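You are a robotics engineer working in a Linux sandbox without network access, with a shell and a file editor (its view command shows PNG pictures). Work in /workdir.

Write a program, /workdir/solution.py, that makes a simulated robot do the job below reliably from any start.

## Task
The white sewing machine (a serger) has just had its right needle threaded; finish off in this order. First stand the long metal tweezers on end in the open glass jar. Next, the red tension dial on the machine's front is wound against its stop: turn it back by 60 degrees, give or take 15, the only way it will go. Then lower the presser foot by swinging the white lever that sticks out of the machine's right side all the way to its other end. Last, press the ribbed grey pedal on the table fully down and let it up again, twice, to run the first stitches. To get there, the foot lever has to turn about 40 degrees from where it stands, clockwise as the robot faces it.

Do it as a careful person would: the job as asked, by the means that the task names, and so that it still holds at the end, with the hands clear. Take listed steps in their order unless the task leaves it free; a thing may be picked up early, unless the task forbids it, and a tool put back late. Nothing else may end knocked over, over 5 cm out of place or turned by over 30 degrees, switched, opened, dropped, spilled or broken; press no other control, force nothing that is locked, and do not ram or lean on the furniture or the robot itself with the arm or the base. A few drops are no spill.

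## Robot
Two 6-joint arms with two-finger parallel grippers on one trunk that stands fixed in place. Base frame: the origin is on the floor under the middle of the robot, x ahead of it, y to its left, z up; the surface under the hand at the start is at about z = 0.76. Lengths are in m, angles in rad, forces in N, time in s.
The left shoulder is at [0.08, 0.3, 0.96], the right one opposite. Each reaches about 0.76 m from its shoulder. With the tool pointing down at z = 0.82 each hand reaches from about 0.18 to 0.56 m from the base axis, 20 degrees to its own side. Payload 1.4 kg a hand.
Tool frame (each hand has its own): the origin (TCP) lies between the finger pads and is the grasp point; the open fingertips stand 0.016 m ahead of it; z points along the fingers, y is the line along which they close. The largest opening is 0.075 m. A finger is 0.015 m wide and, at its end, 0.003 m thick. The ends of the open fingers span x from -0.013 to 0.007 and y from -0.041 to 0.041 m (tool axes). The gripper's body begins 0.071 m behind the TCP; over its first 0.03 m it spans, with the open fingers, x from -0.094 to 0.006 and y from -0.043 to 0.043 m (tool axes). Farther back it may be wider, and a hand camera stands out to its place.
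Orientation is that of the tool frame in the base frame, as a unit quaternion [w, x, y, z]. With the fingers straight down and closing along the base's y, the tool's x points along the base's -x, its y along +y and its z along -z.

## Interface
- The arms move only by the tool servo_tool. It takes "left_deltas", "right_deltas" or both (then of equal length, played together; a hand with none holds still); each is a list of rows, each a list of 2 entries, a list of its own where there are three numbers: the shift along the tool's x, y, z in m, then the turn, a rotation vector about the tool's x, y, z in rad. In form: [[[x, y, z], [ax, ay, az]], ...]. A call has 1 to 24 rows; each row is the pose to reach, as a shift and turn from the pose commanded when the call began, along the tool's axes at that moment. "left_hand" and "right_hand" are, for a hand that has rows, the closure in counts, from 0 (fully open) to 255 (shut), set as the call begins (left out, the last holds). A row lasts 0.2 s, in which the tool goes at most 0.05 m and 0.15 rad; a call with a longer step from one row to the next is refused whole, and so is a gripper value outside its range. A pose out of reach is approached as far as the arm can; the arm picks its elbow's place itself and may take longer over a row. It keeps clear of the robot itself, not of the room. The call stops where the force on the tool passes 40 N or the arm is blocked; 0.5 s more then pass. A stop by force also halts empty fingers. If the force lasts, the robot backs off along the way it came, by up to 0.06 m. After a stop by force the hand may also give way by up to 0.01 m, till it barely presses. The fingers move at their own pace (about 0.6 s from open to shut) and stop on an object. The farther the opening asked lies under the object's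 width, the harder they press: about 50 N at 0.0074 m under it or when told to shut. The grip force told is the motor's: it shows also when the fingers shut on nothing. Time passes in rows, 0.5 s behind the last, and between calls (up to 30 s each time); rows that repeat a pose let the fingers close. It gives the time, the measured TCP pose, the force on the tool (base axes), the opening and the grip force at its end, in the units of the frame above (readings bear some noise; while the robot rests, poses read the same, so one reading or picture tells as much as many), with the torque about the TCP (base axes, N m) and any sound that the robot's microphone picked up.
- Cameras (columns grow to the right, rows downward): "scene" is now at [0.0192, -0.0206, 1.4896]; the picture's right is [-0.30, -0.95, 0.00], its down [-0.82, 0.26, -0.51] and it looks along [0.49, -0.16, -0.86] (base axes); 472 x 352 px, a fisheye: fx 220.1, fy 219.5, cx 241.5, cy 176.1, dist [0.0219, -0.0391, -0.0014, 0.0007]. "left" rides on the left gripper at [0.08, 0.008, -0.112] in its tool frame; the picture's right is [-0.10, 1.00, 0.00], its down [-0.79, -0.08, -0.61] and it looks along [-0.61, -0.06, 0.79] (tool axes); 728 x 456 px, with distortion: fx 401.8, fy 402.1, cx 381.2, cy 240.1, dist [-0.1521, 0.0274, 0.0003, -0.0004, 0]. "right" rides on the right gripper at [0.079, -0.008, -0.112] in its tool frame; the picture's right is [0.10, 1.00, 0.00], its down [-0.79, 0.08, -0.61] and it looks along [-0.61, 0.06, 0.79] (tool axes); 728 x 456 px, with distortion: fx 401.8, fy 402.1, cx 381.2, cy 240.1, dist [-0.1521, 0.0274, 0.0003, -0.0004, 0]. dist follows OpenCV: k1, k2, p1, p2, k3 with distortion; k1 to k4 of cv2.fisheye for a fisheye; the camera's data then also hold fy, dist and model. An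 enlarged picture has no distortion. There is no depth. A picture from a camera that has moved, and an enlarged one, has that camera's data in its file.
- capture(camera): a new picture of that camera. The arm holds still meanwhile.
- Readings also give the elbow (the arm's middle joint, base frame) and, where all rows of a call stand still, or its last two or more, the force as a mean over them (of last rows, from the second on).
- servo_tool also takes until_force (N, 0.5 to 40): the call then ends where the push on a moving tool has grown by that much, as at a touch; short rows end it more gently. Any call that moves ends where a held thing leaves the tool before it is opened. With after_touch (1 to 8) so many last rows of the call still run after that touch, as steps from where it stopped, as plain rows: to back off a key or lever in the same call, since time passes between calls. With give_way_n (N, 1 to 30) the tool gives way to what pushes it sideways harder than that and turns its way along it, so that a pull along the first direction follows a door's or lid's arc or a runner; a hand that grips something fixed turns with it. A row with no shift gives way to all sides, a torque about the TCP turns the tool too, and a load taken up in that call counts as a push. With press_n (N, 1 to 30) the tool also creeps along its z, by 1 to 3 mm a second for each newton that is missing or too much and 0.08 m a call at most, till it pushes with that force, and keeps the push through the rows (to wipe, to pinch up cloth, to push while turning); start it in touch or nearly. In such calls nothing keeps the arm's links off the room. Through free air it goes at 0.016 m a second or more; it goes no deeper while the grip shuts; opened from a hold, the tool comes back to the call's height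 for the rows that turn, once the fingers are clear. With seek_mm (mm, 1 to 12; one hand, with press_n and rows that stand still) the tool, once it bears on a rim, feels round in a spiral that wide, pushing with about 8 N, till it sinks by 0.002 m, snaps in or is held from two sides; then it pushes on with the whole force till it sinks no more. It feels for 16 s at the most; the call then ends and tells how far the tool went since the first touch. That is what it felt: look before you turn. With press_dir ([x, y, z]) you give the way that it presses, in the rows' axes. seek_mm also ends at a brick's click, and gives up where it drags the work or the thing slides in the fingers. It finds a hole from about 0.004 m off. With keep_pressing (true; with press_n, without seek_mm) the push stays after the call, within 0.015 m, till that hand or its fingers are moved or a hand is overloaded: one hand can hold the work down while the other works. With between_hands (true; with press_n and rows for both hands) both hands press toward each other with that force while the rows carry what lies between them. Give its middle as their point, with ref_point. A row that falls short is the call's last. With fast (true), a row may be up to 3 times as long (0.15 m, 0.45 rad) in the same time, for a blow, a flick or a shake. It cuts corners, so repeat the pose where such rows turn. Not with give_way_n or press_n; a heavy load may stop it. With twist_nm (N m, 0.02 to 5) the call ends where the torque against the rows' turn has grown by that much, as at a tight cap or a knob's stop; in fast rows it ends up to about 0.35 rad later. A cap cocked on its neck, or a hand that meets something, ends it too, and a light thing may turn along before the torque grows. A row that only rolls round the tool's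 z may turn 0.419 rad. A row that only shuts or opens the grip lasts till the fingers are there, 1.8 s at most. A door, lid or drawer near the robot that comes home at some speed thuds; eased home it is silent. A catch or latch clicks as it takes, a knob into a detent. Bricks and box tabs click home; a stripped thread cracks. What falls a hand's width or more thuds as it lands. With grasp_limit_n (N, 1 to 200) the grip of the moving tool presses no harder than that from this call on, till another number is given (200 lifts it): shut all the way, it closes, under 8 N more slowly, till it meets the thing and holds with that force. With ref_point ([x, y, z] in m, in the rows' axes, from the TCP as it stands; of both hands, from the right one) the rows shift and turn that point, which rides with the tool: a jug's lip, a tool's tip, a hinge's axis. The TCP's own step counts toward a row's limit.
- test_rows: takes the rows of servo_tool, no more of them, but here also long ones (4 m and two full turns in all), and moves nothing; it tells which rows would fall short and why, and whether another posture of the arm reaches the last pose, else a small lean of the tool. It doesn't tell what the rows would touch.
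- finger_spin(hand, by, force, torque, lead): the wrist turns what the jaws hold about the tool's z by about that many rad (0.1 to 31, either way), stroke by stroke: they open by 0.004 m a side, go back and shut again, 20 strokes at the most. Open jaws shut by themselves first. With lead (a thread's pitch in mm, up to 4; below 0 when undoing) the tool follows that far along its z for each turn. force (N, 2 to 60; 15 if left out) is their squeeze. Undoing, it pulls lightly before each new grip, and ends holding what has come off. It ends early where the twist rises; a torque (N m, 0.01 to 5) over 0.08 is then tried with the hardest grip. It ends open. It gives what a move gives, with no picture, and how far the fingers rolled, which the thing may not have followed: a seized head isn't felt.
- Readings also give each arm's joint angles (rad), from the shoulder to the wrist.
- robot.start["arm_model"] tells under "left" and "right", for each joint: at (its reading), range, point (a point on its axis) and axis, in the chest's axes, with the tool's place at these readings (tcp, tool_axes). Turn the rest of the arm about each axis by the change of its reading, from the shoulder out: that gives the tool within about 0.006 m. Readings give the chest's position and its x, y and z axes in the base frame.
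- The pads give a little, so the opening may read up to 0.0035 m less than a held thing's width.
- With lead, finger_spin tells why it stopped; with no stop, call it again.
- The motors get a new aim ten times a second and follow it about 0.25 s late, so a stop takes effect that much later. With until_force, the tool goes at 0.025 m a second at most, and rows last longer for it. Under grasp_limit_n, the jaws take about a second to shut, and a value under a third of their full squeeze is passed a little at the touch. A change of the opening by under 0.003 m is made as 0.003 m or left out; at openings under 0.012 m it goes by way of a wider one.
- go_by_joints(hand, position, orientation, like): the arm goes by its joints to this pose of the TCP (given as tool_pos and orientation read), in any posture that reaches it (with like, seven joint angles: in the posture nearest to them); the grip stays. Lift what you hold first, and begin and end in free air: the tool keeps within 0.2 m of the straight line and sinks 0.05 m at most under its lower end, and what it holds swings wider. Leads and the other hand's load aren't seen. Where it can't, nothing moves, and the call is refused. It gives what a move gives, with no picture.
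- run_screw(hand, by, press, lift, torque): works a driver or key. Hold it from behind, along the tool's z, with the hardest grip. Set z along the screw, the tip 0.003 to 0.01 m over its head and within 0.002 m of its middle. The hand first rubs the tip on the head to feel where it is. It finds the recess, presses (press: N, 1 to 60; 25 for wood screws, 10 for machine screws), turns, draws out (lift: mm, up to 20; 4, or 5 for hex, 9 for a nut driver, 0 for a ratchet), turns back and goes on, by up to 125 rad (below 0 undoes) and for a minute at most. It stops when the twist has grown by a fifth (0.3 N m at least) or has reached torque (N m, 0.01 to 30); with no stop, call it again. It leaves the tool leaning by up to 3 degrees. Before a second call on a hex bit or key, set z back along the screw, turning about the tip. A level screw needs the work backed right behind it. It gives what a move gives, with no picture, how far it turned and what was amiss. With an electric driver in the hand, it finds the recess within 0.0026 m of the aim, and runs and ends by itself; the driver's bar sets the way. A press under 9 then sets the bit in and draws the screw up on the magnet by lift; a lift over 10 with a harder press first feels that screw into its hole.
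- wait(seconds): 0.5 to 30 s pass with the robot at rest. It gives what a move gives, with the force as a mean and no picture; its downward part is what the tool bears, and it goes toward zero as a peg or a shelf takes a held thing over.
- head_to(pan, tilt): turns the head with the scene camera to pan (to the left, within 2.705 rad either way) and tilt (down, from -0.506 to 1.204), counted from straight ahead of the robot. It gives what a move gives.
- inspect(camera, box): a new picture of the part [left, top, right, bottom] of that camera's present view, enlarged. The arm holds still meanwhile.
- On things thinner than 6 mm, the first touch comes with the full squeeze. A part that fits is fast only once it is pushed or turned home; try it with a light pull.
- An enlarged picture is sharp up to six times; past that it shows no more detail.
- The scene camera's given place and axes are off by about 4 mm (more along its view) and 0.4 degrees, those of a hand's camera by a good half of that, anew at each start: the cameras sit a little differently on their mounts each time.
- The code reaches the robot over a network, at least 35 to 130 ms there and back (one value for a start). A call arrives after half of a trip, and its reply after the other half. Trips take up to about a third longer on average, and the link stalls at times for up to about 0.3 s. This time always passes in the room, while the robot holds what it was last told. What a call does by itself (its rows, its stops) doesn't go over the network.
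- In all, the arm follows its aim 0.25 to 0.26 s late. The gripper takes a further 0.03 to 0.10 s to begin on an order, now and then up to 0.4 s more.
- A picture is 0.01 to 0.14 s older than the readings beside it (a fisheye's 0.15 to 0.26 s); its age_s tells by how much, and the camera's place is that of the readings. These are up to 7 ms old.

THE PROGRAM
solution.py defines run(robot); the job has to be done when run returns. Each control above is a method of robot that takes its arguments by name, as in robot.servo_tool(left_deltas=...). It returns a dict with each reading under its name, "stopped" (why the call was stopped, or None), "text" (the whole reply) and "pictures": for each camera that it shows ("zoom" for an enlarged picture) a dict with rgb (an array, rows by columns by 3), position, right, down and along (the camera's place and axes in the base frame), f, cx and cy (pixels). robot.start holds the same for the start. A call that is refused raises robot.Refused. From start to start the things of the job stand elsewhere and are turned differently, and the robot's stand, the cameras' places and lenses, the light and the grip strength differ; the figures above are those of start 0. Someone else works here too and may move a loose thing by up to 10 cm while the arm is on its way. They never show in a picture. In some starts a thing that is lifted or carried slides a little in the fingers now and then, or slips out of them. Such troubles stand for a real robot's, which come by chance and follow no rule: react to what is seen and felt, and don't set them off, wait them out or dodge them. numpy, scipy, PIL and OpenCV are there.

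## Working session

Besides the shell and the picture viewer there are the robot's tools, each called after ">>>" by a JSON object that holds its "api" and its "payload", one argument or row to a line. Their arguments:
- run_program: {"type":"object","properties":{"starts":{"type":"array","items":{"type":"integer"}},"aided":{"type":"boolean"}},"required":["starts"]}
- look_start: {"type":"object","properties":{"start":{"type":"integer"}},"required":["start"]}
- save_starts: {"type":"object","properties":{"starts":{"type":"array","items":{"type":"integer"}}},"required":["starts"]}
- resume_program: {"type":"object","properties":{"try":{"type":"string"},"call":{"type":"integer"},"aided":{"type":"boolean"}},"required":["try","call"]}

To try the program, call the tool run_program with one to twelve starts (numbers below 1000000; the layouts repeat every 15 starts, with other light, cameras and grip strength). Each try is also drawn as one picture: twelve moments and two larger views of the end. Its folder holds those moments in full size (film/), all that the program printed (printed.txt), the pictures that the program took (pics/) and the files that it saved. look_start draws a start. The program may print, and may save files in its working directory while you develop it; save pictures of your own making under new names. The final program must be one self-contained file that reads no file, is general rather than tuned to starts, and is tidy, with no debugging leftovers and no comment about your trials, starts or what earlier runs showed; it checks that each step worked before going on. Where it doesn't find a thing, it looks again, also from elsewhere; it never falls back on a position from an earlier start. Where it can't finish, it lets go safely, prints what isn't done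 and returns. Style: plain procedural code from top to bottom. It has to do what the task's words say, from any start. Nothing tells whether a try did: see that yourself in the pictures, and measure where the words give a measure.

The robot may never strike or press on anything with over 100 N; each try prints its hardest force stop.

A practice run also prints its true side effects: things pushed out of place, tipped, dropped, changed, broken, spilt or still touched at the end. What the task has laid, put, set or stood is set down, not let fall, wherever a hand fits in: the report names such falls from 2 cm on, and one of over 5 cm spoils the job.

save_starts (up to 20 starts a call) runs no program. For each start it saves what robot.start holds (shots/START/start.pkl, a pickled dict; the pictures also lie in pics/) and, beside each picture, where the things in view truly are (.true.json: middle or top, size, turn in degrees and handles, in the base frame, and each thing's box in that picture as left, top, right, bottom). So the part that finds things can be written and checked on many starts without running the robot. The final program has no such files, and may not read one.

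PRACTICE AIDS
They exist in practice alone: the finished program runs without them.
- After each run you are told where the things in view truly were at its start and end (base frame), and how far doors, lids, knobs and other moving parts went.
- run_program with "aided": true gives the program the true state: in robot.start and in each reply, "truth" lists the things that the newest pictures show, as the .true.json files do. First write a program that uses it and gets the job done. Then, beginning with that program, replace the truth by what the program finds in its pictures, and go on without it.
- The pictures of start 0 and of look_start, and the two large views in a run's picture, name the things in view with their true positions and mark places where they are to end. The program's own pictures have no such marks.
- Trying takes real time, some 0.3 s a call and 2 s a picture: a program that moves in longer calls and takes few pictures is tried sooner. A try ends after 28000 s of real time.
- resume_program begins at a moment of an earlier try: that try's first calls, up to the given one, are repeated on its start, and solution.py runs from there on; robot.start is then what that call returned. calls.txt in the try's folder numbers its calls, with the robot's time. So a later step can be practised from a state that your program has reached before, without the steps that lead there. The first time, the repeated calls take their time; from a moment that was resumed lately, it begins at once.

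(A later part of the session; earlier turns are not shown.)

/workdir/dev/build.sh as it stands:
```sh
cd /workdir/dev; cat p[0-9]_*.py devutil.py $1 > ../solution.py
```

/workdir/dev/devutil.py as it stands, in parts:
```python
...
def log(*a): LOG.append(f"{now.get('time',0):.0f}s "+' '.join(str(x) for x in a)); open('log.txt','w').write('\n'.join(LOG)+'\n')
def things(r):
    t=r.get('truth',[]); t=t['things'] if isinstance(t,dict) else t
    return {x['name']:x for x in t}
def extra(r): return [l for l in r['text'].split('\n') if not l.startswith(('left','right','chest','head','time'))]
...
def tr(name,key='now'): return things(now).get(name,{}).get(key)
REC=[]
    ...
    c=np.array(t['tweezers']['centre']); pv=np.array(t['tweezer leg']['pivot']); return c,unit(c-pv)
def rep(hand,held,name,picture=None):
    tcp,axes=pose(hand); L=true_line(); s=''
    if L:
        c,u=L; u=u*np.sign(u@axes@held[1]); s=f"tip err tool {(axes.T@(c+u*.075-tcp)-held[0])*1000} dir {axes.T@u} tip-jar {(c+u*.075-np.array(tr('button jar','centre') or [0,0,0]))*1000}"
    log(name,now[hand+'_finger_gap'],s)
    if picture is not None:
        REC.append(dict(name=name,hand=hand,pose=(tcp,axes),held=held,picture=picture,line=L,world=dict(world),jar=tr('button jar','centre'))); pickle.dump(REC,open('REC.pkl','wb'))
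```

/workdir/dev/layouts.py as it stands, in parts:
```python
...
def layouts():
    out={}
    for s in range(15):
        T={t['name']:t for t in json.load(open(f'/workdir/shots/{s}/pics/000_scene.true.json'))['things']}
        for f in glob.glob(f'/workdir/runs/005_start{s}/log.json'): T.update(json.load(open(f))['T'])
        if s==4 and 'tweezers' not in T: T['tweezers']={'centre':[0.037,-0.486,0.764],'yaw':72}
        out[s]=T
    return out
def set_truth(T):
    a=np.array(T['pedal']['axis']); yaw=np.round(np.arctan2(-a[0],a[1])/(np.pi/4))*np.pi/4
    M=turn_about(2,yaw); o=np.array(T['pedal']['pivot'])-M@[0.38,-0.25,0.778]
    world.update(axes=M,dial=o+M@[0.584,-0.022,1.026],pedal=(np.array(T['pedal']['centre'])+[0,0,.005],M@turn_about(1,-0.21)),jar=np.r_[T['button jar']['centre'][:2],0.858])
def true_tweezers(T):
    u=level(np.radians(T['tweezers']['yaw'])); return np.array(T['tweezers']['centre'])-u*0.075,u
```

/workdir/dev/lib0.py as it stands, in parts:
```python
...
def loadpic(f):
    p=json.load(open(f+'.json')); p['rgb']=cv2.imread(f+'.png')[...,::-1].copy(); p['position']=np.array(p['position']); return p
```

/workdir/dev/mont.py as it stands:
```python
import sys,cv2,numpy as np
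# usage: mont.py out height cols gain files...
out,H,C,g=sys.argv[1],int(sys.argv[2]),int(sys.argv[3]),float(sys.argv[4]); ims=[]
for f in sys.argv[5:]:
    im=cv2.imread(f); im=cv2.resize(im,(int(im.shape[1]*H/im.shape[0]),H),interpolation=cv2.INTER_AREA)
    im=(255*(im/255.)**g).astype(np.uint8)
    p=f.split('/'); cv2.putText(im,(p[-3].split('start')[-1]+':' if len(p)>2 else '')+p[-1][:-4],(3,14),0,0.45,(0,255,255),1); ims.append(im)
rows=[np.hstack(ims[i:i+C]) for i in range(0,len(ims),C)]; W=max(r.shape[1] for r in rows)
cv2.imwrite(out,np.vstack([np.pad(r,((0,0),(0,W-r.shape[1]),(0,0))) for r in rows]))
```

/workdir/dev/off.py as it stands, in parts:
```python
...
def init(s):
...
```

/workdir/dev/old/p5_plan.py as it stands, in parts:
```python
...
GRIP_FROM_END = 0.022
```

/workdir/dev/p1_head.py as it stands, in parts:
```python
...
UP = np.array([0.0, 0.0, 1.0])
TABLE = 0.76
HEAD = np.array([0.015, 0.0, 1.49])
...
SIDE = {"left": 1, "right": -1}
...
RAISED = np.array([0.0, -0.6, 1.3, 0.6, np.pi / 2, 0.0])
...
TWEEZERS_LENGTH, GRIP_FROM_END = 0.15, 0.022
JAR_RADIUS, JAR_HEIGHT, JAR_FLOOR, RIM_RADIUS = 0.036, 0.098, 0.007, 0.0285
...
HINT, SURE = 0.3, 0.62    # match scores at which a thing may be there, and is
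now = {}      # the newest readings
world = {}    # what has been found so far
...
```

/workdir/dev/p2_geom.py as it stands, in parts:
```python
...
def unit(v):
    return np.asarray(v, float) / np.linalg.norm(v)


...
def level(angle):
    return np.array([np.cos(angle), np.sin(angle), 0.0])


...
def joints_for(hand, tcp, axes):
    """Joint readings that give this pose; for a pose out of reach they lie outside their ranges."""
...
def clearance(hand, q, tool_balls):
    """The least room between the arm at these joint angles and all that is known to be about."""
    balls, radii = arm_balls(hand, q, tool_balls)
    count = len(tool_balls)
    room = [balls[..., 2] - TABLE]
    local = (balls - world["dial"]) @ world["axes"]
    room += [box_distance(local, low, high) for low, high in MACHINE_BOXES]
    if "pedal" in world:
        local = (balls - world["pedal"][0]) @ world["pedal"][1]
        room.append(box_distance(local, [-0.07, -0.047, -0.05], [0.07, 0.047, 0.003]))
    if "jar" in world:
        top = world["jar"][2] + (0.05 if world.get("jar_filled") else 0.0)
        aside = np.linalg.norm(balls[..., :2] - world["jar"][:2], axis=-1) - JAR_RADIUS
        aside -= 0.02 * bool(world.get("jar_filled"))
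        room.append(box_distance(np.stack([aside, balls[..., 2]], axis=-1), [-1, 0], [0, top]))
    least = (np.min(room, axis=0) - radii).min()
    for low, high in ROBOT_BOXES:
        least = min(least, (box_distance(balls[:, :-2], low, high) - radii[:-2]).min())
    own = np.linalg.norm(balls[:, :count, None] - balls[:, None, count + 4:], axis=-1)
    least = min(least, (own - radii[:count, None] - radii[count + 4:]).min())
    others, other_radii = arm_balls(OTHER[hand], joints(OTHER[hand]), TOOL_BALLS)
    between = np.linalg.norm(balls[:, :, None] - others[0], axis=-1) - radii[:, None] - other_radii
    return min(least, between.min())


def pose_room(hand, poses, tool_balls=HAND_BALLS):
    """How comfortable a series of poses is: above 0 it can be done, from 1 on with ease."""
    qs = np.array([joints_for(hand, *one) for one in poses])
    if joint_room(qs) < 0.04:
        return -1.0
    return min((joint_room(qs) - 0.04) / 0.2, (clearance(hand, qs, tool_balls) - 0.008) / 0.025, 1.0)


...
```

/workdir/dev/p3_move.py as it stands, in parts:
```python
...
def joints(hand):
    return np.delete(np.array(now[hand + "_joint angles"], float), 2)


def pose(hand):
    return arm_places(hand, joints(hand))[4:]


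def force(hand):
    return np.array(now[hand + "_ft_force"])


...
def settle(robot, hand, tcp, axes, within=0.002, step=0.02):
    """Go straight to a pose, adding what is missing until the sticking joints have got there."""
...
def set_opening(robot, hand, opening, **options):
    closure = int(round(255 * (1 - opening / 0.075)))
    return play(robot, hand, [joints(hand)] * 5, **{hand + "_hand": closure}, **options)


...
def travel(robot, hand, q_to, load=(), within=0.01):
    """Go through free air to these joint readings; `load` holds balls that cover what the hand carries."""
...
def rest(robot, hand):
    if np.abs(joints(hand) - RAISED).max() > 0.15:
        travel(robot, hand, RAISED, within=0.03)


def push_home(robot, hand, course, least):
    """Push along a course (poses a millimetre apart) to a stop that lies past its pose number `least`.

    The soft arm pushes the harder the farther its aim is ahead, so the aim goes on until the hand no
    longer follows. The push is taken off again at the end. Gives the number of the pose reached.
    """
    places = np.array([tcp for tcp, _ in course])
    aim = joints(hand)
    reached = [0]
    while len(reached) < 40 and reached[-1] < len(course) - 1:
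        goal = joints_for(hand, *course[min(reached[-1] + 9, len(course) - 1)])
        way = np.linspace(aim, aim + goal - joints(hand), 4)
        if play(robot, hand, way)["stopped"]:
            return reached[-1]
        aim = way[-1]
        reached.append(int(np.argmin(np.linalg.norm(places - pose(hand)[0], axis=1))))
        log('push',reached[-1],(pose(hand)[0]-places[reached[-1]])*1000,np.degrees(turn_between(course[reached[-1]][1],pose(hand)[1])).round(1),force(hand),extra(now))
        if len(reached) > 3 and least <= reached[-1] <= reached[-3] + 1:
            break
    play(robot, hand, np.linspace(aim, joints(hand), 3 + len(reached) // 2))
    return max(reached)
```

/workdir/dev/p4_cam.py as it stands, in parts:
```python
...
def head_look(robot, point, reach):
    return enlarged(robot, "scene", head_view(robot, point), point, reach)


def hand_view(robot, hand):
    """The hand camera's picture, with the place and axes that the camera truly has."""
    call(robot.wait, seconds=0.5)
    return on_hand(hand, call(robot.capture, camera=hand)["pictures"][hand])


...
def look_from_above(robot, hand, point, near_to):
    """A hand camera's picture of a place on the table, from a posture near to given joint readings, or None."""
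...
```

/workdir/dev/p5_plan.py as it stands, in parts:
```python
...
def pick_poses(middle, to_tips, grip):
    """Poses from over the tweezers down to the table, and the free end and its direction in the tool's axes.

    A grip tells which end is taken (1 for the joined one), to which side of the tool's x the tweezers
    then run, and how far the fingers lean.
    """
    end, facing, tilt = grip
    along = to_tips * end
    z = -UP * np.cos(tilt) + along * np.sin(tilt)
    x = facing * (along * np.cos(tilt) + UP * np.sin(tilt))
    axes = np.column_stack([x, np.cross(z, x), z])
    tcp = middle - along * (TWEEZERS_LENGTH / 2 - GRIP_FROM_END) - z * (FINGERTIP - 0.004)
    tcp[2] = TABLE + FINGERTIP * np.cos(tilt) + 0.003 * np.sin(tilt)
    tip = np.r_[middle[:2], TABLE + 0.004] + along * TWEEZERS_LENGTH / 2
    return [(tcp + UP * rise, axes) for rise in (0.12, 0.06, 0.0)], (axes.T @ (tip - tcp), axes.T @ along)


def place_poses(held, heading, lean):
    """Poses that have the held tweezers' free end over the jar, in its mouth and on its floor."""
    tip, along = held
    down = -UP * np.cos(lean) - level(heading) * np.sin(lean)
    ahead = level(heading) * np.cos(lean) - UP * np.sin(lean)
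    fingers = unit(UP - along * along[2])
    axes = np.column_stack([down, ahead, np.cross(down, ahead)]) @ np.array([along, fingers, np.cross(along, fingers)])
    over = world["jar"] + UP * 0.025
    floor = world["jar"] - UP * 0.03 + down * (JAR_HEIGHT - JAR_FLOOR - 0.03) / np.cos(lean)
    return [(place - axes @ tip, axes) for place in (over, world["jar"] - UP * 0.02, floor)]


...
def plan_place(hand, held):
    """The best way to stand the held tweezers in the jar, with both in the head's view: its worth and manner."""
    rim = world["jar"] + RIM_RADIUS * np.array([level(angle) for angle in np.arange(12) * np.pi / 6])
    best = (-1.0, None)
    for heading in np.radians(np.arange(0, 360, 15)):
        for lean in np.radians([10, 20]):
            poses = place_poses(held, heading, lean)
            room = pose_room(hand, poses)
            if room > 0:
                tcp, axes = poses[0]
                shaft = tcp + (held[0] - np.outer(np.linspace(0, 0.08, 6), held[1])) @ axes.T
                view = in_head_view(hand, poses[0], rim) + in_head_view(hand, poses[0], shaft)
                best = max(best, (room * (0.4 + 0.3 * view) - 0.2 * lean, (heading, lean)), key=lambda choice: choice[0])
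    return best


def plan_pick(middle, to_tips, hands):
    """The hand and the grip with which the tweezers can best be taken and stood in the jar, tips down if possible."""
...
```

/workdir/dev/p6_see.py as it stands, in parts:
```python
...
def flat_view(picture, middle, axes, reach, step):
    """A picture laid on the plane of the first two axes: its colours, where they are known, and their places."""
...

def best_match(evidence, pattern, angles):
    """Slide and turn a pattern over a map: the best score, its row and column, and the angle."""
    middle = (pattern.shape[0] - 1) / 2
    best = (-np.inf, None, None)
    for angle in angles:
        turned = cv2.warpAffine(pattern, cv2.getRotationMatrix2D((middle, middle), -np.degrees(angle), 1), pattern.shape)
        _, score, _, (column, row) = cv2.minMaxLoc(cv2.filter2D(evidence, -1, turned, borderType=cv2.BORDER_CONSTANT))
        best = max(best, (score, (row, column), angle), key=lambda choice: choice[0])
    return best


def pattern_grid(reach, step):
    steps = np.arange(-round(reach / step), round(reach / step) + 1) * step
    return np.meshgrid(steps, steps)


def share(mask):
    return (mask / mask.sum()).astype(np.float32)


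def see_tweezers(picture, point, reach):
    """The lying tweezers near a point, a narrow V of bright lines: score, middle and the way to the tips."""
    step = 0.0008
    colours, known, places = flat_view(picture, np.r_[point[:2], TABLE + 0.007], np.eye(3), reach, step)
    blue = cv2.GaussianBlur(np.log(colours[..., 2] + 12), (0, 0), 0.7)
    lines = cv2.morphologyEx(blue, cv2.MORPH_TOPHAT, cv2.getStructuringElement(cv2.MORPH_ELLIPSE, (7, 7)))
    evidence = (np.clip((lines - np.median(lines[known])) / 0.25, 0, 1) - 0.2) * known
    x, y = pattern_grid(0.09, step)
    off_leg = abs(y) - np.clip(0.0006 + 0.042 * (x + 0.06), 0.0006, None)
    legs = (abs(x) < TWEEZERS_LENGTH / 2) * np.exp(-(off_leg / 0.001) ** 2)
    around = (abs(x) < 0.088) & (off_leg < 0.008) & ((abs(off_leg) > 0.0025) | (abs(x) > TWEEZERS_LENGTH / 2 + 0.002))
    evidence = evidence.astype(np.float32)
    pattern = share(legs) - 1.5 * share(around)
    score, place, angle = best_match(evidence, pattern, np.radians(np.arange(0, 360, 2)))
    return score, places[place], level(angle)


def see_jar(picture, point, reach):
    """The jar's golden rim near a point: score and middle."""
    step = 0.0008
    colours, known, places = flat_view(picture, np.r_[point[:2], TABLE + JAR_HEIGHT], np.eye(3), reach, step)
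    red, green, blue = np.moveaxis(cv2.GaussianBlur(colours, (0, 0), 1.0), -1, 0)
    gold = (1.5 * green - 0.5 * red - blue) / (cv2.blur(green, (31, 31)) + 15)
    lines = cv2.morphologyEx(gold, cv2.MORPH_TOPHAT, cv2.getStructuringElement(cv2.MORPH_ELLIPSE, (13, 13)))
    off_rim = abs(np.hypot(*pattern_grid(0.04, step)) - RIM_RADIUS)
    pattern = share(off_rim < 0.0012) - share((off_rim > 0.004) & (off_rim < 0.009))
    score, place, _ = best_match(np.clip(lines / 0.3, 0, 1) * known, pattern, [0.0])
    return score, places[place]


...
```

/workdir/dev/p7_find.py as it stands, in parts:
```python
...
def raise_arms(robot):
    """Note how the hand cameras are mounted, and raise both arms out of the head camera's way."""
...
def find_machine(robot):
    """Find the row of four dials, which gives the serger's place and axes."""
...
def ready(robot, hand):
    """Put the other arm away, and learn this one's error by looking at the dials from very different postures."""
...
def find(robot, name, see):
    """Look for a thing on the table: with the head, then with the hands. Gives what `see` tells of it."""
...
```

View /tmp/m1.png

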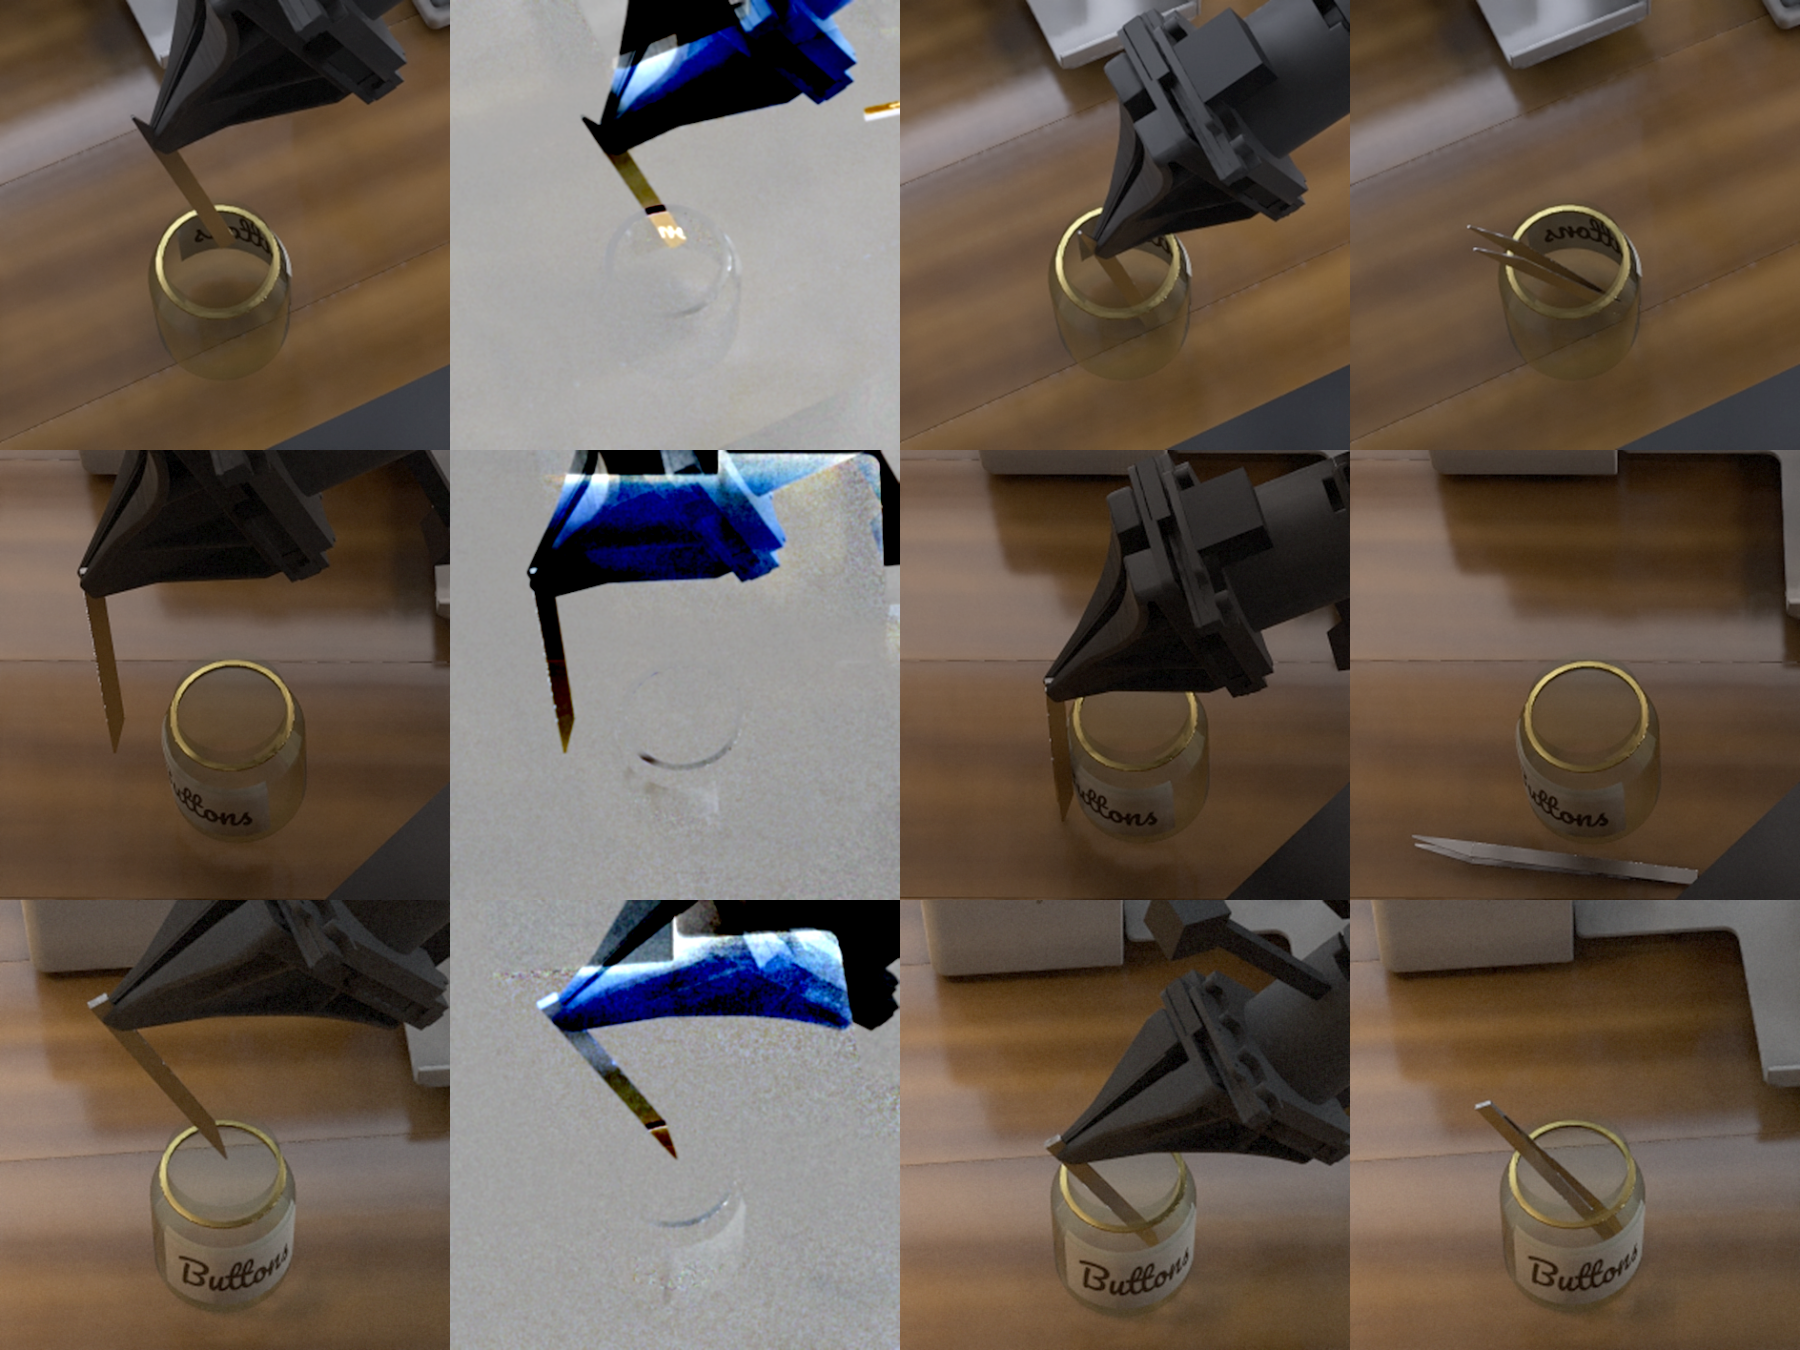

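```bash
cd /workdir
for s in 1 11; do ls runs/011_start$s/pics | grep right.png | tail -5; done; python dev/mont.py /tmp/m1.png 400 3 0.7 $(for s in 1 11; do ls runs/011_start$s/pics/*right.png | tail -3; done)
```

```text
097_right.png
103_right.png
108_right.png
115_right.png
126_right.png
107_right.png
114_right.png
118_right.png
126_right.png
139_right.png
```

View /tmp/m1.png

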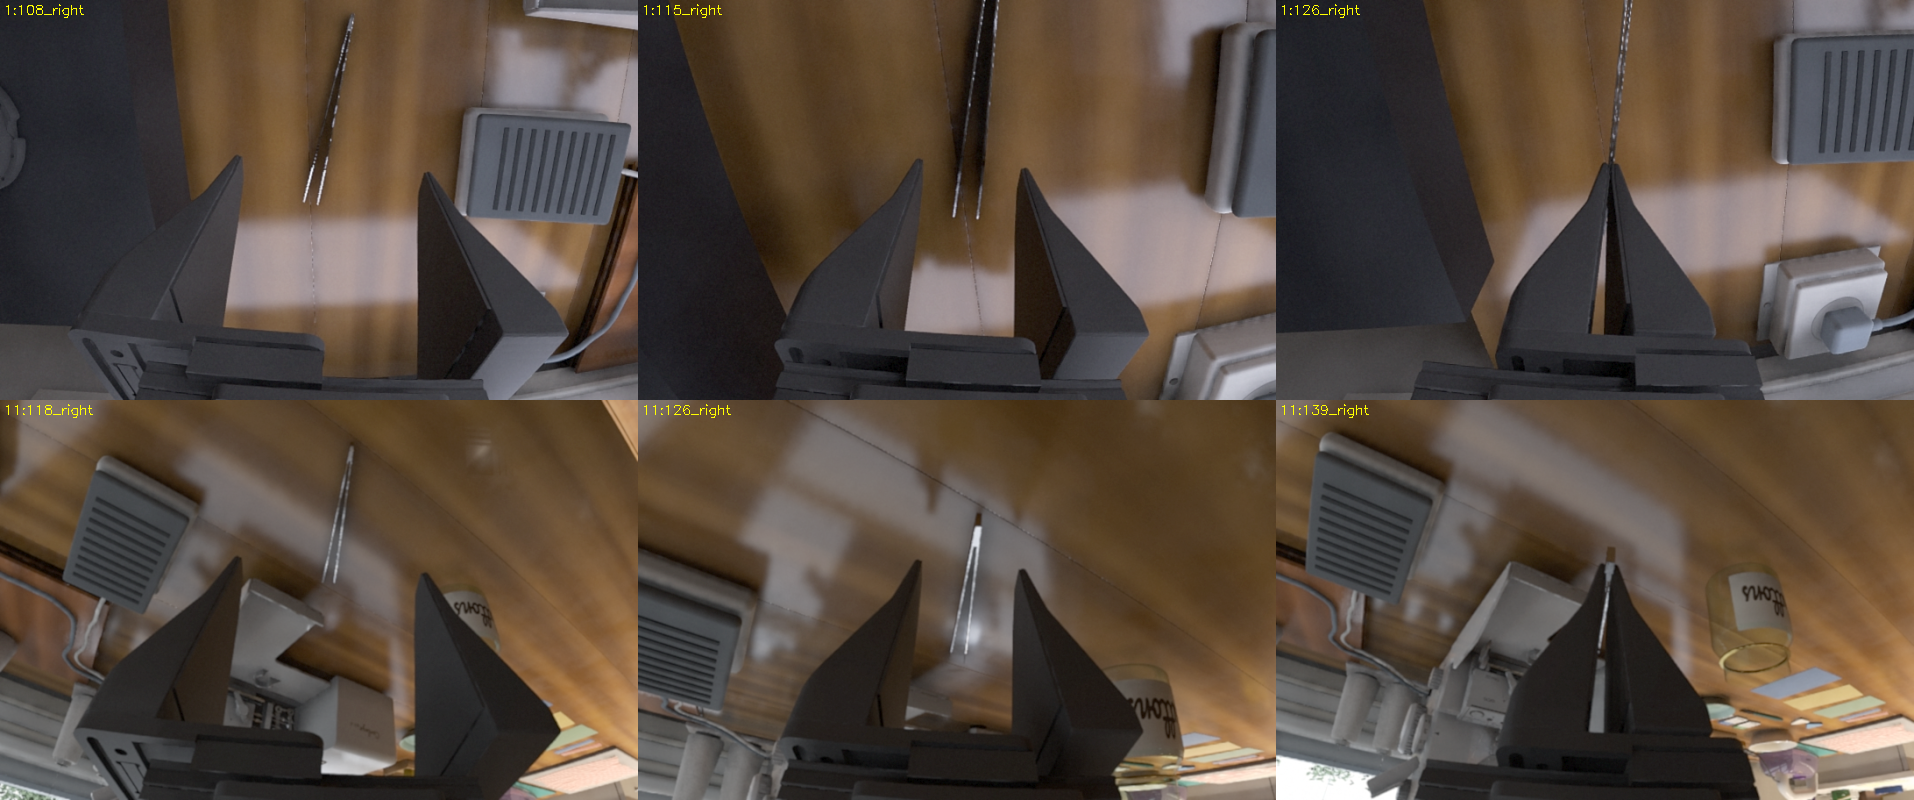

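```bash
cd /workdir/dev; cp -r /workdir/dev /tmp/dev_bak_011; python - <<'E'
import re
s=open('p6_see.py').read()
old=s[s.index('def best_match'):s.index('def pattern_grid')]
new='''def best_match(evidence, pattern, angles, allowed=None):
    """Slide and turn a pattern over a map: the best score, its row and column, and the angle."""
    middle = (pattern.shape[0] - 1) / 2
    best = (-np.inf, None, None)
    for angle in angles:
        turned = cv2.warpAffine(pattern, cv2.getRotationMatrix2D((middle, middle), -np.degrees(angle), 1), pattern.shape)
        scores = cv2.filter2D(evidence.astype(np.float32), -1, turned, borderType=cv2.BORDER_CONSTANT)
        _, score, _, (column, row) = cv2.minMaxLoc(scores, None if allowed is None else allowed.astype(np.uint8))
        best = max(best, (score, (row, column), angle), key=lambda choice: choice[0])
    return best


'''
s=s.replace(old,new)
old=s[s.index('def see_tweezers'):s.index('def see_jar')]
new='''def see_tweezers(picture, point, reach, ends=(1, -1), angles=np.radians(np.arange(0, 360, 2))):
    """The lying tweezers near a point, a narrow V of bright lines: score, middle and the way to the tips.

    `ends` tells which of them to go by: 1 is the joined end, -1 that of the tips.
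    """
    step = 0.0008
    colours, known, places = flat_view(picture, np.r_[point[:2], TABLE + 0.007], np.eye(3), reach, step)
    blue = cv2.GaussianBlur(np.log(colours[..., 2] + 12), (0, 0), 0.7)
    lines = cv2.morphologyEx(blue, cv2.MORPH_TOPHAT, cv2.getStructuringElement(cv2.MORPH_ELLIPSE, (7, 7)))
    evidence = (np.clip((lines - np.median(lines[known])) / 0.25, 0, 1) - 0.2) * known
    x, y = pattern_grid(0.09, step)
    off_leg = abs(y) - np.clip(0.0006 + 0.042 * (x + 0.06), 0.0006, None)
    legs = np.exp(-(off_leg / 0.001) ** 2)
    beside = (abs(off_leg) > 0.0025) & (off_leg < 0.008)
    pattern = 0
    for end in ends:
        inward = TWEEZERS_LENGTH / 2 + end * x
        part = (inward > 0) & (inward < 0.0375 * len(ends) + 0.0375) & (inward < 0.025 + 0.025 * len(ends))
        pattern += 0.8 * share(legs * part) - 1.3 * share(beside * part) + 0.2 * share(legs * part * (inward < 0.012))
        pattern -= 0.3 * share(legs * (inward < 0) * (inward > -0.012))
    score, place, angle = best_match(evidence, pattern / len(ends), angles)
    return score, places[place], level(angle)


def see_strip(picture, empty, start, axes, span, leeway, angles):
    """A narrow strip that the `empty` view didn't show, running out from about `start` in the plane of two axes.

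    Gives the score, the point that it runs out from and its direction.
    """
    step = 0.001
    (new, known, places), (old, _, _) = (flat_view(one, start, axes, span[1] + leeway, step) for one in (picture, empty))
    change = cv2.GaussianBlur(np.log(new + 8) - np.log(old + 8), (0, 0), 1.0)
    size = np.linalg.norm(change - np.median(change[known], axis=0), axis=-1)
    evidence = np.clip(size / (2.5 * np.median(size[known])) - 1, 0, 1) * known
    x, y = pattern_grid(span[1], step)
    part = (x > span[0]) & (x < span[1])
    pattern = share(part * np.exp(-(y / 0.003) ** 2)) - share(part & (abs(abs(y) - 0.013) < 0.003))
    score, place, angle = best_match(evidence, pattern, angles, np.linalg.norm(places - start, axis=-1) < leeway)
    return score, places[place], axes[:, :2] @ level(angle)[:2]


'''
new=new.replace("(inward < 0.0375 * len(ends) + 0.0375) & ","")
s=s.replace(old,new)
open('p6_see.py','w').write(s)

s=open('p3_move.py').read()
s=s.replace("def push_home(robot, hand, course, least):","def push_home(robot, hand, course, least, lead=9):").replace("reached[-1] + 9,","reached[-1] + lead,")
open('p3_move.py','w').write(s)
E
cat > /tmp/a2.py <<'E'
exec(open('/workdir/dev/off.py').read())
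import time
for s,bg in ((1,134),(4,176),(11,147)):
    R=pickle.load(open(f'runs/011_start{s}/REC.pkl','rb'))
    B=loadpic(f'runs/011_start{s}/pics/{bg:03d}_zoom')
    for r in R:
        tcp,axes=r['pose']; tip,along=r['held']; W=r['world']; t0=time.time()
        if r['name']!='end':
            fingers=unit(UP-along*along[2]); grip=tip-along*(0.128)
            sc,p,u=see_strip(r['picture'],B,tcp+axes@grip+W['head error'],axes@np.column_stack([along,fingers]),(0.035,0.11),0.015,np.radians(np.arange(-45,100,2)))
            c,tu=r['line']; tu=tu*np.sign(tu@axes@along)
            print(s,r['name'],round(sc,2),(axes.T@(p-W['head error']-tcp)-grip)*1000,axes.T@u,axes.T@tu,'tip-jar seen',(p+u*.128-W['head error']-W['jar'])*1000,'true',(c+tu*.075-np.r_[r['jar'][:2],.858])*1000,time.time()-t0)
        else:
            j=W['jar']+W['head error']
            print(s,'end',see_strip(r['picture'],B,j,np.eye(3),(-0.025,0.025),0.028,np.radians(np.arange(0,180,6))),j)
E
cd ..; python /tmp/a2.py
```

```text
1 over 0.98 [ 1.216  0.    -0.722] [ 0.973 -0.     0.23 ] [0.973 0.018 0.229] tip-jar seen [-0.105 -4.275 25.152] true [-9.148 -2.928 22.51 ] 0.7689027786254883
1 mouth 0.97 [13.812  0.     2.495] [ 0.973 -0.     0.23 ] [0.975 0.01  0.222] tip-jar seen [ -2.571  -5.272 -33.896] true [-12.148  -1.928 -23.49 ] 0.6065020561218262
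1 floor 0.68 [-12.575   0.     -7.339] [ 0.964 -0.     0.264] [0.975 0.014 0.221] tip-jar seen [ -0.469  -8.674 -76.121] true [-10.148 -12.928 -91.49 ] 0.5030331611633301
1 end (0.9167375564575195, array([ 0.261, -0.101,  0.858]), array([0.743, 0.669, 0.   ])) [ 0.262 -0.112  0.858]
4 over 0.98 [-7.  0.  0.] [ 0.921 -0.     0.391] [ 0.925 -0.045  0.378] tip-jar seen [26.236 47.588 25.213] true [23.606 51.152  3.15 ] 0.5125613212585449
4 mouth 0.98 [-8.  0. -0.] [ 0.921 -0.     0.391] [ 0.924 -0.046  0.379] tip-jar seen [ 26.75   47.2   -20.019] true [ 24.606  50.152 -42.85 ] 0.5913088321685791
4 floor 0.85 [ 2. -0.  4.] [ 0.934 -0.     0.358] [ 0.942 -0.04   0.332] tip-jar seen [ 22.06   33.722 -90.239] true [ 21.752  37.15  -97.77 ] 0.5645778179168701
4 end (0.8296821117401123, array([ 0.277, -0.224,  0.858]), array([-0.588,  0.809,  0.   ])) [ 0.26  -0.244  0.858]
11 over 0.98 [ 0.432 -0.     4.1  ] [-0.945 -0.     0.326] [-0.949 -0.005  0.316] tip-jar seen [ 1.034  1.047 24.555] true [-8.027 -3.729 14.272] 0.5842993259429932
11 mouth 0.99 [-1.789  0.     3.847] [-0.945 -0.     0.326] [-0.945 -0.009  0.326] tip-jar seen [ -0.821  -0.603 -24.68 ] true [-10.265  -3.383 -33.972] 0.5507211685180664
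11 floor 0.94 [14.18   0.    -1.982] [-0.956 -0.     0.293] [-0.962 -0.011  0.274] tip-jar seen [  4.568 -14.747 -72.544] true [ -1.966 -23.135 -92.166] 0.551081657409668
11 end (0.9721647500991821, array([ 0.411, -0.029,  0.858]), array([0.743, 0.669, 0.   ])) [ 0.418 -0.033  0.858]
```

```bash
cd /workdir/dev; cat > p8_tweezers.py <<'E'


# ---------------------------------------------------------------- the tweezers

def find_jar(robot, hand):
    """Find the jar with the head, and learn from the hand's camera how far off the head has it."""
    world["jar"], = find(robot, "jar", see_jar)
    world["head error"] = np.zeros(3)
    picture = look_from_above(robot, hand, world["jar"], joints(hand))
    score, jar = see_jar(picture, world["jar"], 0.08) if picture else (0, None)
    log('jar',world['jar'],'by hand',score,jar,tr('button jar','centre'))
    if score > HINT and np.linalg.norm(world["jar"] - jar) < 0.025:
        world["jar"], world["head error"] = jar, world["jar"] - jar


def take_tweezers(robot):
    """Find and pick up the tweezers. Gives the hand, and their free end and its direction in its axes."""
    world["jar"], = find(robot, "jar", see_jar)
    middle, to_tips = find(robot, "tweezers", see_tweezers); log('tw found',middle,tr('tweezers','centre'))
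    hand, grip = plan_pick(middle, to_tips, SIDE)
    ready(robot, hand)
    set_opening(robot, hand, 0.075)
    find_jar(robot, hand)
    picture = look_from_above(robot, hand, middle, joints_for(hand, *pick_poses(middle, to_tips, grip)[0][0]))
    if picture:
        score, middle, to_tips = see_tweezers(picture, middle, 0.2); log('tw by hand',round(score,2),middle,np.degrees(np.arctan2(to_tips[1],to_tips[0])),tr('tweezers','centre'),tr('tweezers','yaw')); keep('above',picture)
        if score < SURE:
            raise RuntimeError("the tweezers aren't where they were")
        hand, grip = plan_pick(middle, to_tips, [hand])
    set_opening(robot, hand, 0.04)
    travel(robot, hand, joints_for(hand, *pick_poses(middle, to_tips, grip)[0][0]))
    for _ in range(3):
        (high, low, (down, axes)), held = pick_poses(middle, to_tips, grip)
        settle(robot, hand, *low, within=0.003)
        planned = middle
        angles = np.arctan2(to_tips[1], to_tips[0]) + np.radians(np.arange(-6, 7))
        picture = hand_view(robot, hand); keep('low',picture)
        score, middle, to_tips = see_tweezers(picture, middle, 0.1, [grip[0]], angles); log('tw low',round(score,2),middle,np.degrees(np.arctan2(to_tips[1],to_tips[0])),tr('tweezers','centre'))
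        if score < HINT or np.linalg.norm(middle - planned) > 0.025:
            raise RuntimeError("the tweezers aren't where they were")
        if np.linalg.norm(middle - planned) < 0.005:
            break
    push_home(robot, hand, [(down + UP * rise, axes) for rise in np.arange(0.024, -0.015, -0.001)], 15, lead=6)
    log('down',pose(hand)[0]-down,force(hand))
    world["taken"] = (hand, high, pose(hand))
    set_opening(robot, hand, 0.0); log('shut',pose(hand)[0]-down,now[hand+'_finger_gap'])
    settle(robot, hand, *high, within=0.01)
    rep(hand,held,'lifted',hand_view(robot,hand))
    return hand, held


def look_at_jar(robot):
    """The head's close view of the jar and the air above it."""
    picture = head_look(robot, world["jar"] + UP * 0.05, 0.12)
    score, jar = see_jar(picture, world["jar"], 0.1); log('jar seen',round(score,2),(jar-world['head error']-world['jar'])*1000)
    if score < HINT or np.linalg.norm(jar - world["head error"] - world["jar"]) > 0.008:
        raise RuntimeError("the jar isn't where it was")
    return picture


def see_held(picture, empty, hand, held):
    """How the tweezers now sit in the fingers: their free end and its direction, in the tool's axes."""
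    tip, along = held
    tcp, axes = pose(hand)
    tcp = tcp + world["head error"]
    gripped = tip - along * (TWEEZERS_LENGTH - GRIP_FROM_END)
    plane = axes @ np.column_stack([along, unit(UP - along * along[2])])
    score, start, way = see_strip(picture, empty, tcp + axes @ gripped, plane, (0.035, 0.11), 0.015,
                                  np.radians(np.arange(-46, 100, 2)))
    if score < SURE:
        raise RuntimeError("the tweezers aren't in the fingers")
    along = axes.T @ way
    aside = axes.T @ (start - tcp) - gripped
    log('held',round(score,2),aside*1000,along)
    return gripped + aside - along * (aside @ along) + along * (TWEEZERS_LENGTH - GRIP_FROM_END), along


def put_in_jar(robot, hand, held):
    """Lower the held tweezers into the jar until they stand on its floor, and let go."""
    world["jar"] = find(robot, "jar", see_jar)[0] - world["head error"]
    empty = look_at_jar(robot)
    as_taken = held
    for _ in range(4):
        worth, manner = plan_place(hand, held); log('place',worth,manner and np.degrees(manner))
        if manner is None:
            raise RuntimeError("the jar is out of reach")
        over, mouth, floor = place_poses(held, *manner)
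        travel(robot, hand, joints_for(hand, *over), [[*(held[0] - held[1] * back), 0.008] for back in (0, 0.03, 0.06, 0.09)], 0.003)
        picture = look_at_jar(robot); rep(hand,held,'over',picture,empty)
        planned, held = held, see_held(picture, empty, hand, as_taken)
        if np.linalg.norm(held[0] - planned[0]) < 0.012:
            break
    else:
        raise RuntimeError("the tweezers keep sliding in the fingers")
    over, mouth, floor = place_poses(held, *manner)
    settle(robot, hand, *over, within=0.003, step=0.01)
    settle(robot, hand, *mouth, within=0.003, step=0.01)
    picture = look_at_jar(robot); rep(hand,held,'mouth',picture,empty)
    if np.linalg.norm(see_held(picture, empty, hand, as_taken)[0] - held[0]) > 0.018:
        raise RuntimeError("the tweezers have slid in the fingers")
    tcp, axes = floor
    way = unit(tcp - mouth[0])
    depths = np.arange(-0.025, 0.02, 0.001)
    settle(robot, hand, tcp + way * depths[0], axes, within=0.004, step=0.008)
    reached = push_home(robot, hand, [(tcp + way * depth, axes) for depth in depths], 8, lead=5)
    log('floor at',depths[reached]); rep(hand,held,'floor',head_look(robot, world["jar"] + UP * 0.05, 0.12),empty)
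    set_opening(robot, hand, 0.03); log(extra(now))
    del world["taken"]
    withdraw(robot, hand)
    picture = look_at_jar(robot); rep(hand,held,'end',picture,empty)
    score = see_strip(picture, empty, world["jar"] + world["head error"], np.eye(3), (-0.033, 0.033), 0.022,
                      np.radians(np.arange(0, 180, 4)))[0]
    log('standing',score)
    if score < SURE:
        raise RuntimeError("the tweezers aren't seen in the jar")
    world["jar filled"] = True


def withdraw(robot, hand):
    """Draw the hand back and up from what it was at, and put the arm away."""
    if np.abs(joints(hand) - RAISED).max() > 0.15:
        tcp, axes = pose(hand)
        for back, rise in ((0.06, 0.05), (0.06, 0.0), (0.0, 0.06)):
            clear = (tcp - back * axes[:, 2] + rise * UP, axes)
            if pose_room(hand, [clear]) > 0:
                settle(robot, hand, *clear, within=0.01)
                break
        rest(robot, hand)


def let_go(robot):
    """Lay down what a hand may still hold where it was taken, and put both arms away."""
    if "taken" in world:
        hand, high, (down, axes) = world["taken"]
        tcp, turned = pose(hand)
        if np.linalg.norm(tcp - high[0]) > 0.03:
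            settle(robot, hand, np.r_[tcp[:2], max(tcp[2], TABLE + JAR_HEIGHT + TWEEZERS_LENGTH)], turned, within=0.01)
        travel(robot, hand, joints_for(hand, *high))
        settle(robot, hand, down + UP * 0.005, axes, within=0.004)
        set_opening(robot, hand, 0.04)
        del world["taken"]
    for hand in SIDE:
        withdraw(robot, hand)


def stand_tweezers(robot):
    for attempt in range(5, -1, -1):
        try:
            return put_in_jar(robot, *take_tweezers(robot))
        except RuntimeError as trouble:
            log('TROUBLE',trouble,extra(now),tr('tweezers','centre'),tr('button jar','centre'))
            if not attempt:
                raise
            let_go(robot)
E
python - <<'E'
s=open('p2_geom.py').read()
s=s.replace('jar_filled','jar filled')
open('p2_geom.py','w').write(s)
s=open('p5_plan.py').read()
s=s.replace("for rise in (0.12, 0.06, 0.0)]","for rise in (0.12, 0.024, 0.0)]").replace('over = world["jar"] + UP * 0.025','over = world["jar"] + UP * 0.035')
s=s.replace('''                best = max(best, (room * (0.4 + 0.3 * view) - 0.2 * lean''','''                view *= min(1.0, abs(axes[:, 1] @ unit(HEAD - tcp)) / 0.3)
                best = max(best, (room * (0.1 + 0.45 * view) * (1 - 0.3 * lean)''')
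open('p5_plan.py','w').write(s)
s=open('devutil.py').read()
s=s.replace("def rep(hand,held,name,picture=None):","def keep(name,picture): REC.append(dict(name=name,picture=picture,truth=things(now),world=dict(world))); pickle.dump(REC,open('REC.pkl','wb'))\ndef rep(hand,held,name,picture=None,empty=None):").replace("picture=picture,line=L","picture=picture,empty=empty,line=L")
open('devutil.py','w').write(s)
E
cat > e7.py <<'E'
def run(robot):
    raise_arms(robot); find_machine(robot)
    world['pedal']=find(robot,'pedal',see_pedal)
    stand_tweezers(robot)
E
cat > /tmp/a3.py <<'E'
exec(open('/workdir/dev/off.py').read())
def log(*a): print(*a)
import time
exec(open('/workdir/dev/layouts.py').read()) if 0 else None
E
cat layouts.py | head -30; grep -n "place" p5_plan.py
```

```text
import json,glob
def layouts():
    out={}
    for s in range(15):
        T={t['name']:t for t in json.load(open(f'/workdir/shots/{s}/pics/000_scene.true.json'))['things']}
        for f in glob.glob(f'/workdir/runs/005_start{s}/log.json'): T.update(json.load(open(f))['T'])
        if s==4 and 'tweezers' not in T: T['tweezers']={'centre':[0.037,-0.486,0.764],'yaw':72}
        out[s]=T
    return out
def set_truth(T):
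    a=np.array(T['pedal']['axis']); yaw=np.round(np.arctan2(-a[0],a[1])/(np.pi/4))*np.pi/4
    M=turn_about(2,yaw); o=np.array(T['pedal']['pivot'])-M@[0.38,-0.25,0.778]
    world.update(axes=M,dial=o+M@[0.584,-0.022,1.026],pedal=(np.array(T['pedal']['centre'])+[0,0,.005],M@turn_about(1,-0.21)),jar=np.r_[T['button jar']['centre'][:2],0.858])
def true_tweezers(T):
    u=level(np.radians(T['tweezers']['yaw'])); return np.array(T['tweezers']['centre'])-u*0.075,u
20:def place_poses(held, heading, lean):
29:    return [(place - axes @ tip, axes) for place in (over, world["jar"] - UP * 0.02, floor)]
41:def plan_place(hand, held):
47:            poses = place_poses(held, heading, lean)
65:            worth = min(room, plan_place(hand, held)[0]) if room > 0 else -1
```

```bash
cd /workdir; cat > dev/t_plan.py <<'E'
exec(open('/workdir/dev/off.py').read()); exec(open('/workdir/dev/layouts.py').read())
def log(*a): print('   ',*a)
import time
for s,T in layouts().items():
    init(s); set_truth(T); t0=time.time()
    j,u=true_tweezers(T); m=j+u*.075
    hand,grip=plan_pick(m,u,SIDE); poses,held=pick_poses(m,u,grip); w,man=plan_place(hand,held)
    tcp,axes=place_poses(held,*man)[0]
    print(s,hand,grip,round(w,2),np.degrees(man),'facing',round(abs(axes[:,1]@unit(HEAD-tcp)),2),'jar',((world['jar']-world['dial'])@world['axes'])[:2],'tw',((m-world['dial'])@world['axes'])[:2],round(time.time()-t0,1))
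E
python dev/t_plan.py
```

```text
    [(0.85, 'right', (1, -1, 0.35)), (0.66, 'right', (-1, 1, 0)), (0.46, 'left', (-1, -1, 0.35)), (0.42, 'right', (-1, 1, 0.25))]
0 right (1, -1, 0.35) 0.65 [135.  20.] facing 0.51 jar [-0.329  0.175] tw [-0.291 -0.083] 0.2
    [(0.66, 'right', (-1, 1, 0.25)), (0.63, 'right', (-1, 1, 0)), (0.46, 'right', (-1, -1, 0.35)), (0.16, 'right', (1, 1, 0))]
1 right (-1, 1, 0.25) 0.95 [90. 10.] facing 0.46 jar [-0.321  0.004] tw [-0.313 -0.19 ] 0.2
    [(1.23, 'right', (1, 1, 0.25)), (1.16, 'right', (1, 1, 0)), (0.78, 'right', (1, -1, 0.35)), (0.66, 'right', (-1, 1, 0.25))]
2 right (1, 1, 0.25) 0.95 [90. 10.] facing 0.46 jar [-0.428  0.068] tw [-0.383 -0.185] 0.3
    [(1.23, 'right', (1, 1, 0.25)), (0.46, 'right', (1, 1, 0))]
3 right (1, 1, 0.25) 0.95 [75. 10.] facing 0.47 jar [-0.351  0.048] tw [-0.414 -0.271] 0.1
    [(0.95, 'right', (1, 1, 0)), (0.08, 'right', (1, 1, 0.25))]
4 right (1, 1, 0) 0.77 [60. 20.] facing 0.59 jar [-0.268  0.083] tw [-0.264 -0.246] 0.1
    [(1.23, 'right', (1, 1, 0.25)), (1.12, 'right', (1, 1, 0)), (1.07, 'left', (1, 1, 0)), (0.02, 'right', (1, -1, 0.35))]
5 right (1, 1, 0.25) 0.95 [90. 10.] facing 0.51 jar [-0.239 -0.08 ] tw [-0.45  -0.162] 0.2
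    [(0.85, 'right', (1, -1, 0.35)), (0.66, 'right', (-1, 1, 0)), (0.13, 'right', (-1, 1, 0.25))]
6 right (1, -1, 0.35) 0.65 [120.  20.] facing 0.52 jar [-0.373  0.181] tw [-0.336 -0.079] 0.2
    [(1.1, 'right', (1, 1, 0))]
7 right (1, 1, 0) 0.95 [105.  10.] facing 0.41 jar [-0.339  0.04 ] tw [-0.315 -0.188] 0.1
    [(1.22, 'right', (1, 1, 0)), (0.07, 'right', (1, 1, 0.25))]
8 right (1, 1, 0) 0.95 [75. 10.] facing 0.59 jar [-0.234 -0.068] tw [-0.327 -0.268] 0.1
    [(0.57, 'right', (-1, 1, 0.25)), (0.5, 'right', (1, 1, 0)), (0.42, 'right', (-1, -1, 0.35)), (0.03, 'right', (-1, 1, 0))]
9 right (-1, 1, 0.25) 0.95 [45. 10.] facing 0.48 jar [-0.231 -0.033] tw [-0.282 -0.235] 0.2
    [(1.23, 'right', (1, 1, 0.25)), (1.23, 'right', (1, 1, 0)), (0.85, 'right', (1, -1, 0.35)), (0.29, 'right', (-1, 1, 0))]
10 right (1, 1, 0.25) 0.95 [ 0. 10.] facing 0.37 jar [-0.313  0.14 ] tw [-0.256 -0.145] 0.2
    [(0.85, 'right', (1, -1, 0.35))]
11 right (1, -1, 0.35) 0.65 [105.  20.] facing 0.63 jar [-0.259  0.088] tw [-0.265 -0.074] 0.1
    [(0.87, 'right', (1, 1, 0)), (0.85, 'left', (1, -1, 0.35)), (0.66, 'right', (-1, 1, 0.25)), (0.66, 'right', (-1, 1, 0))]
12 right (1, 1, 0) 0.95 [75. 10.] facing 0.59 jar [-0.285  0.041] tw [-0.38  -0.077] 0.3
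    [(1.23, 'left', (1, 1, 0.25)), (1.16, 'left', (1, 1, 0)), (0.85, 'left', (1, -1, 0.35)), (0.81, 'right', (1, -1, 0.35))]
13 left (1, 1, 0.25) 0.95 [285.  10.] facing 0.49 jar [-0.322 -0.012] tw [-0.323 -0.261] 0.2
    [(0.94, 'right', (1, 1, 0.25)), (0.85, 'right', (1, -1, 0.35)), (0.34, 'right', (-1, 1, 0)), (0.18, 'right', (1, 1, 0))]
14 right (1, 1, 0.25) 0.95 [75. 10.] facing 0.52 jar [-0.402 -0.03 ] tw [-0.263 -0.12 ] 0.2
```

```bash
cd /workdir; sh dev/build.sh e7.py; python -c "import ast;ast.parse(open('solution.py').read())"
```

```text
(no output)
```

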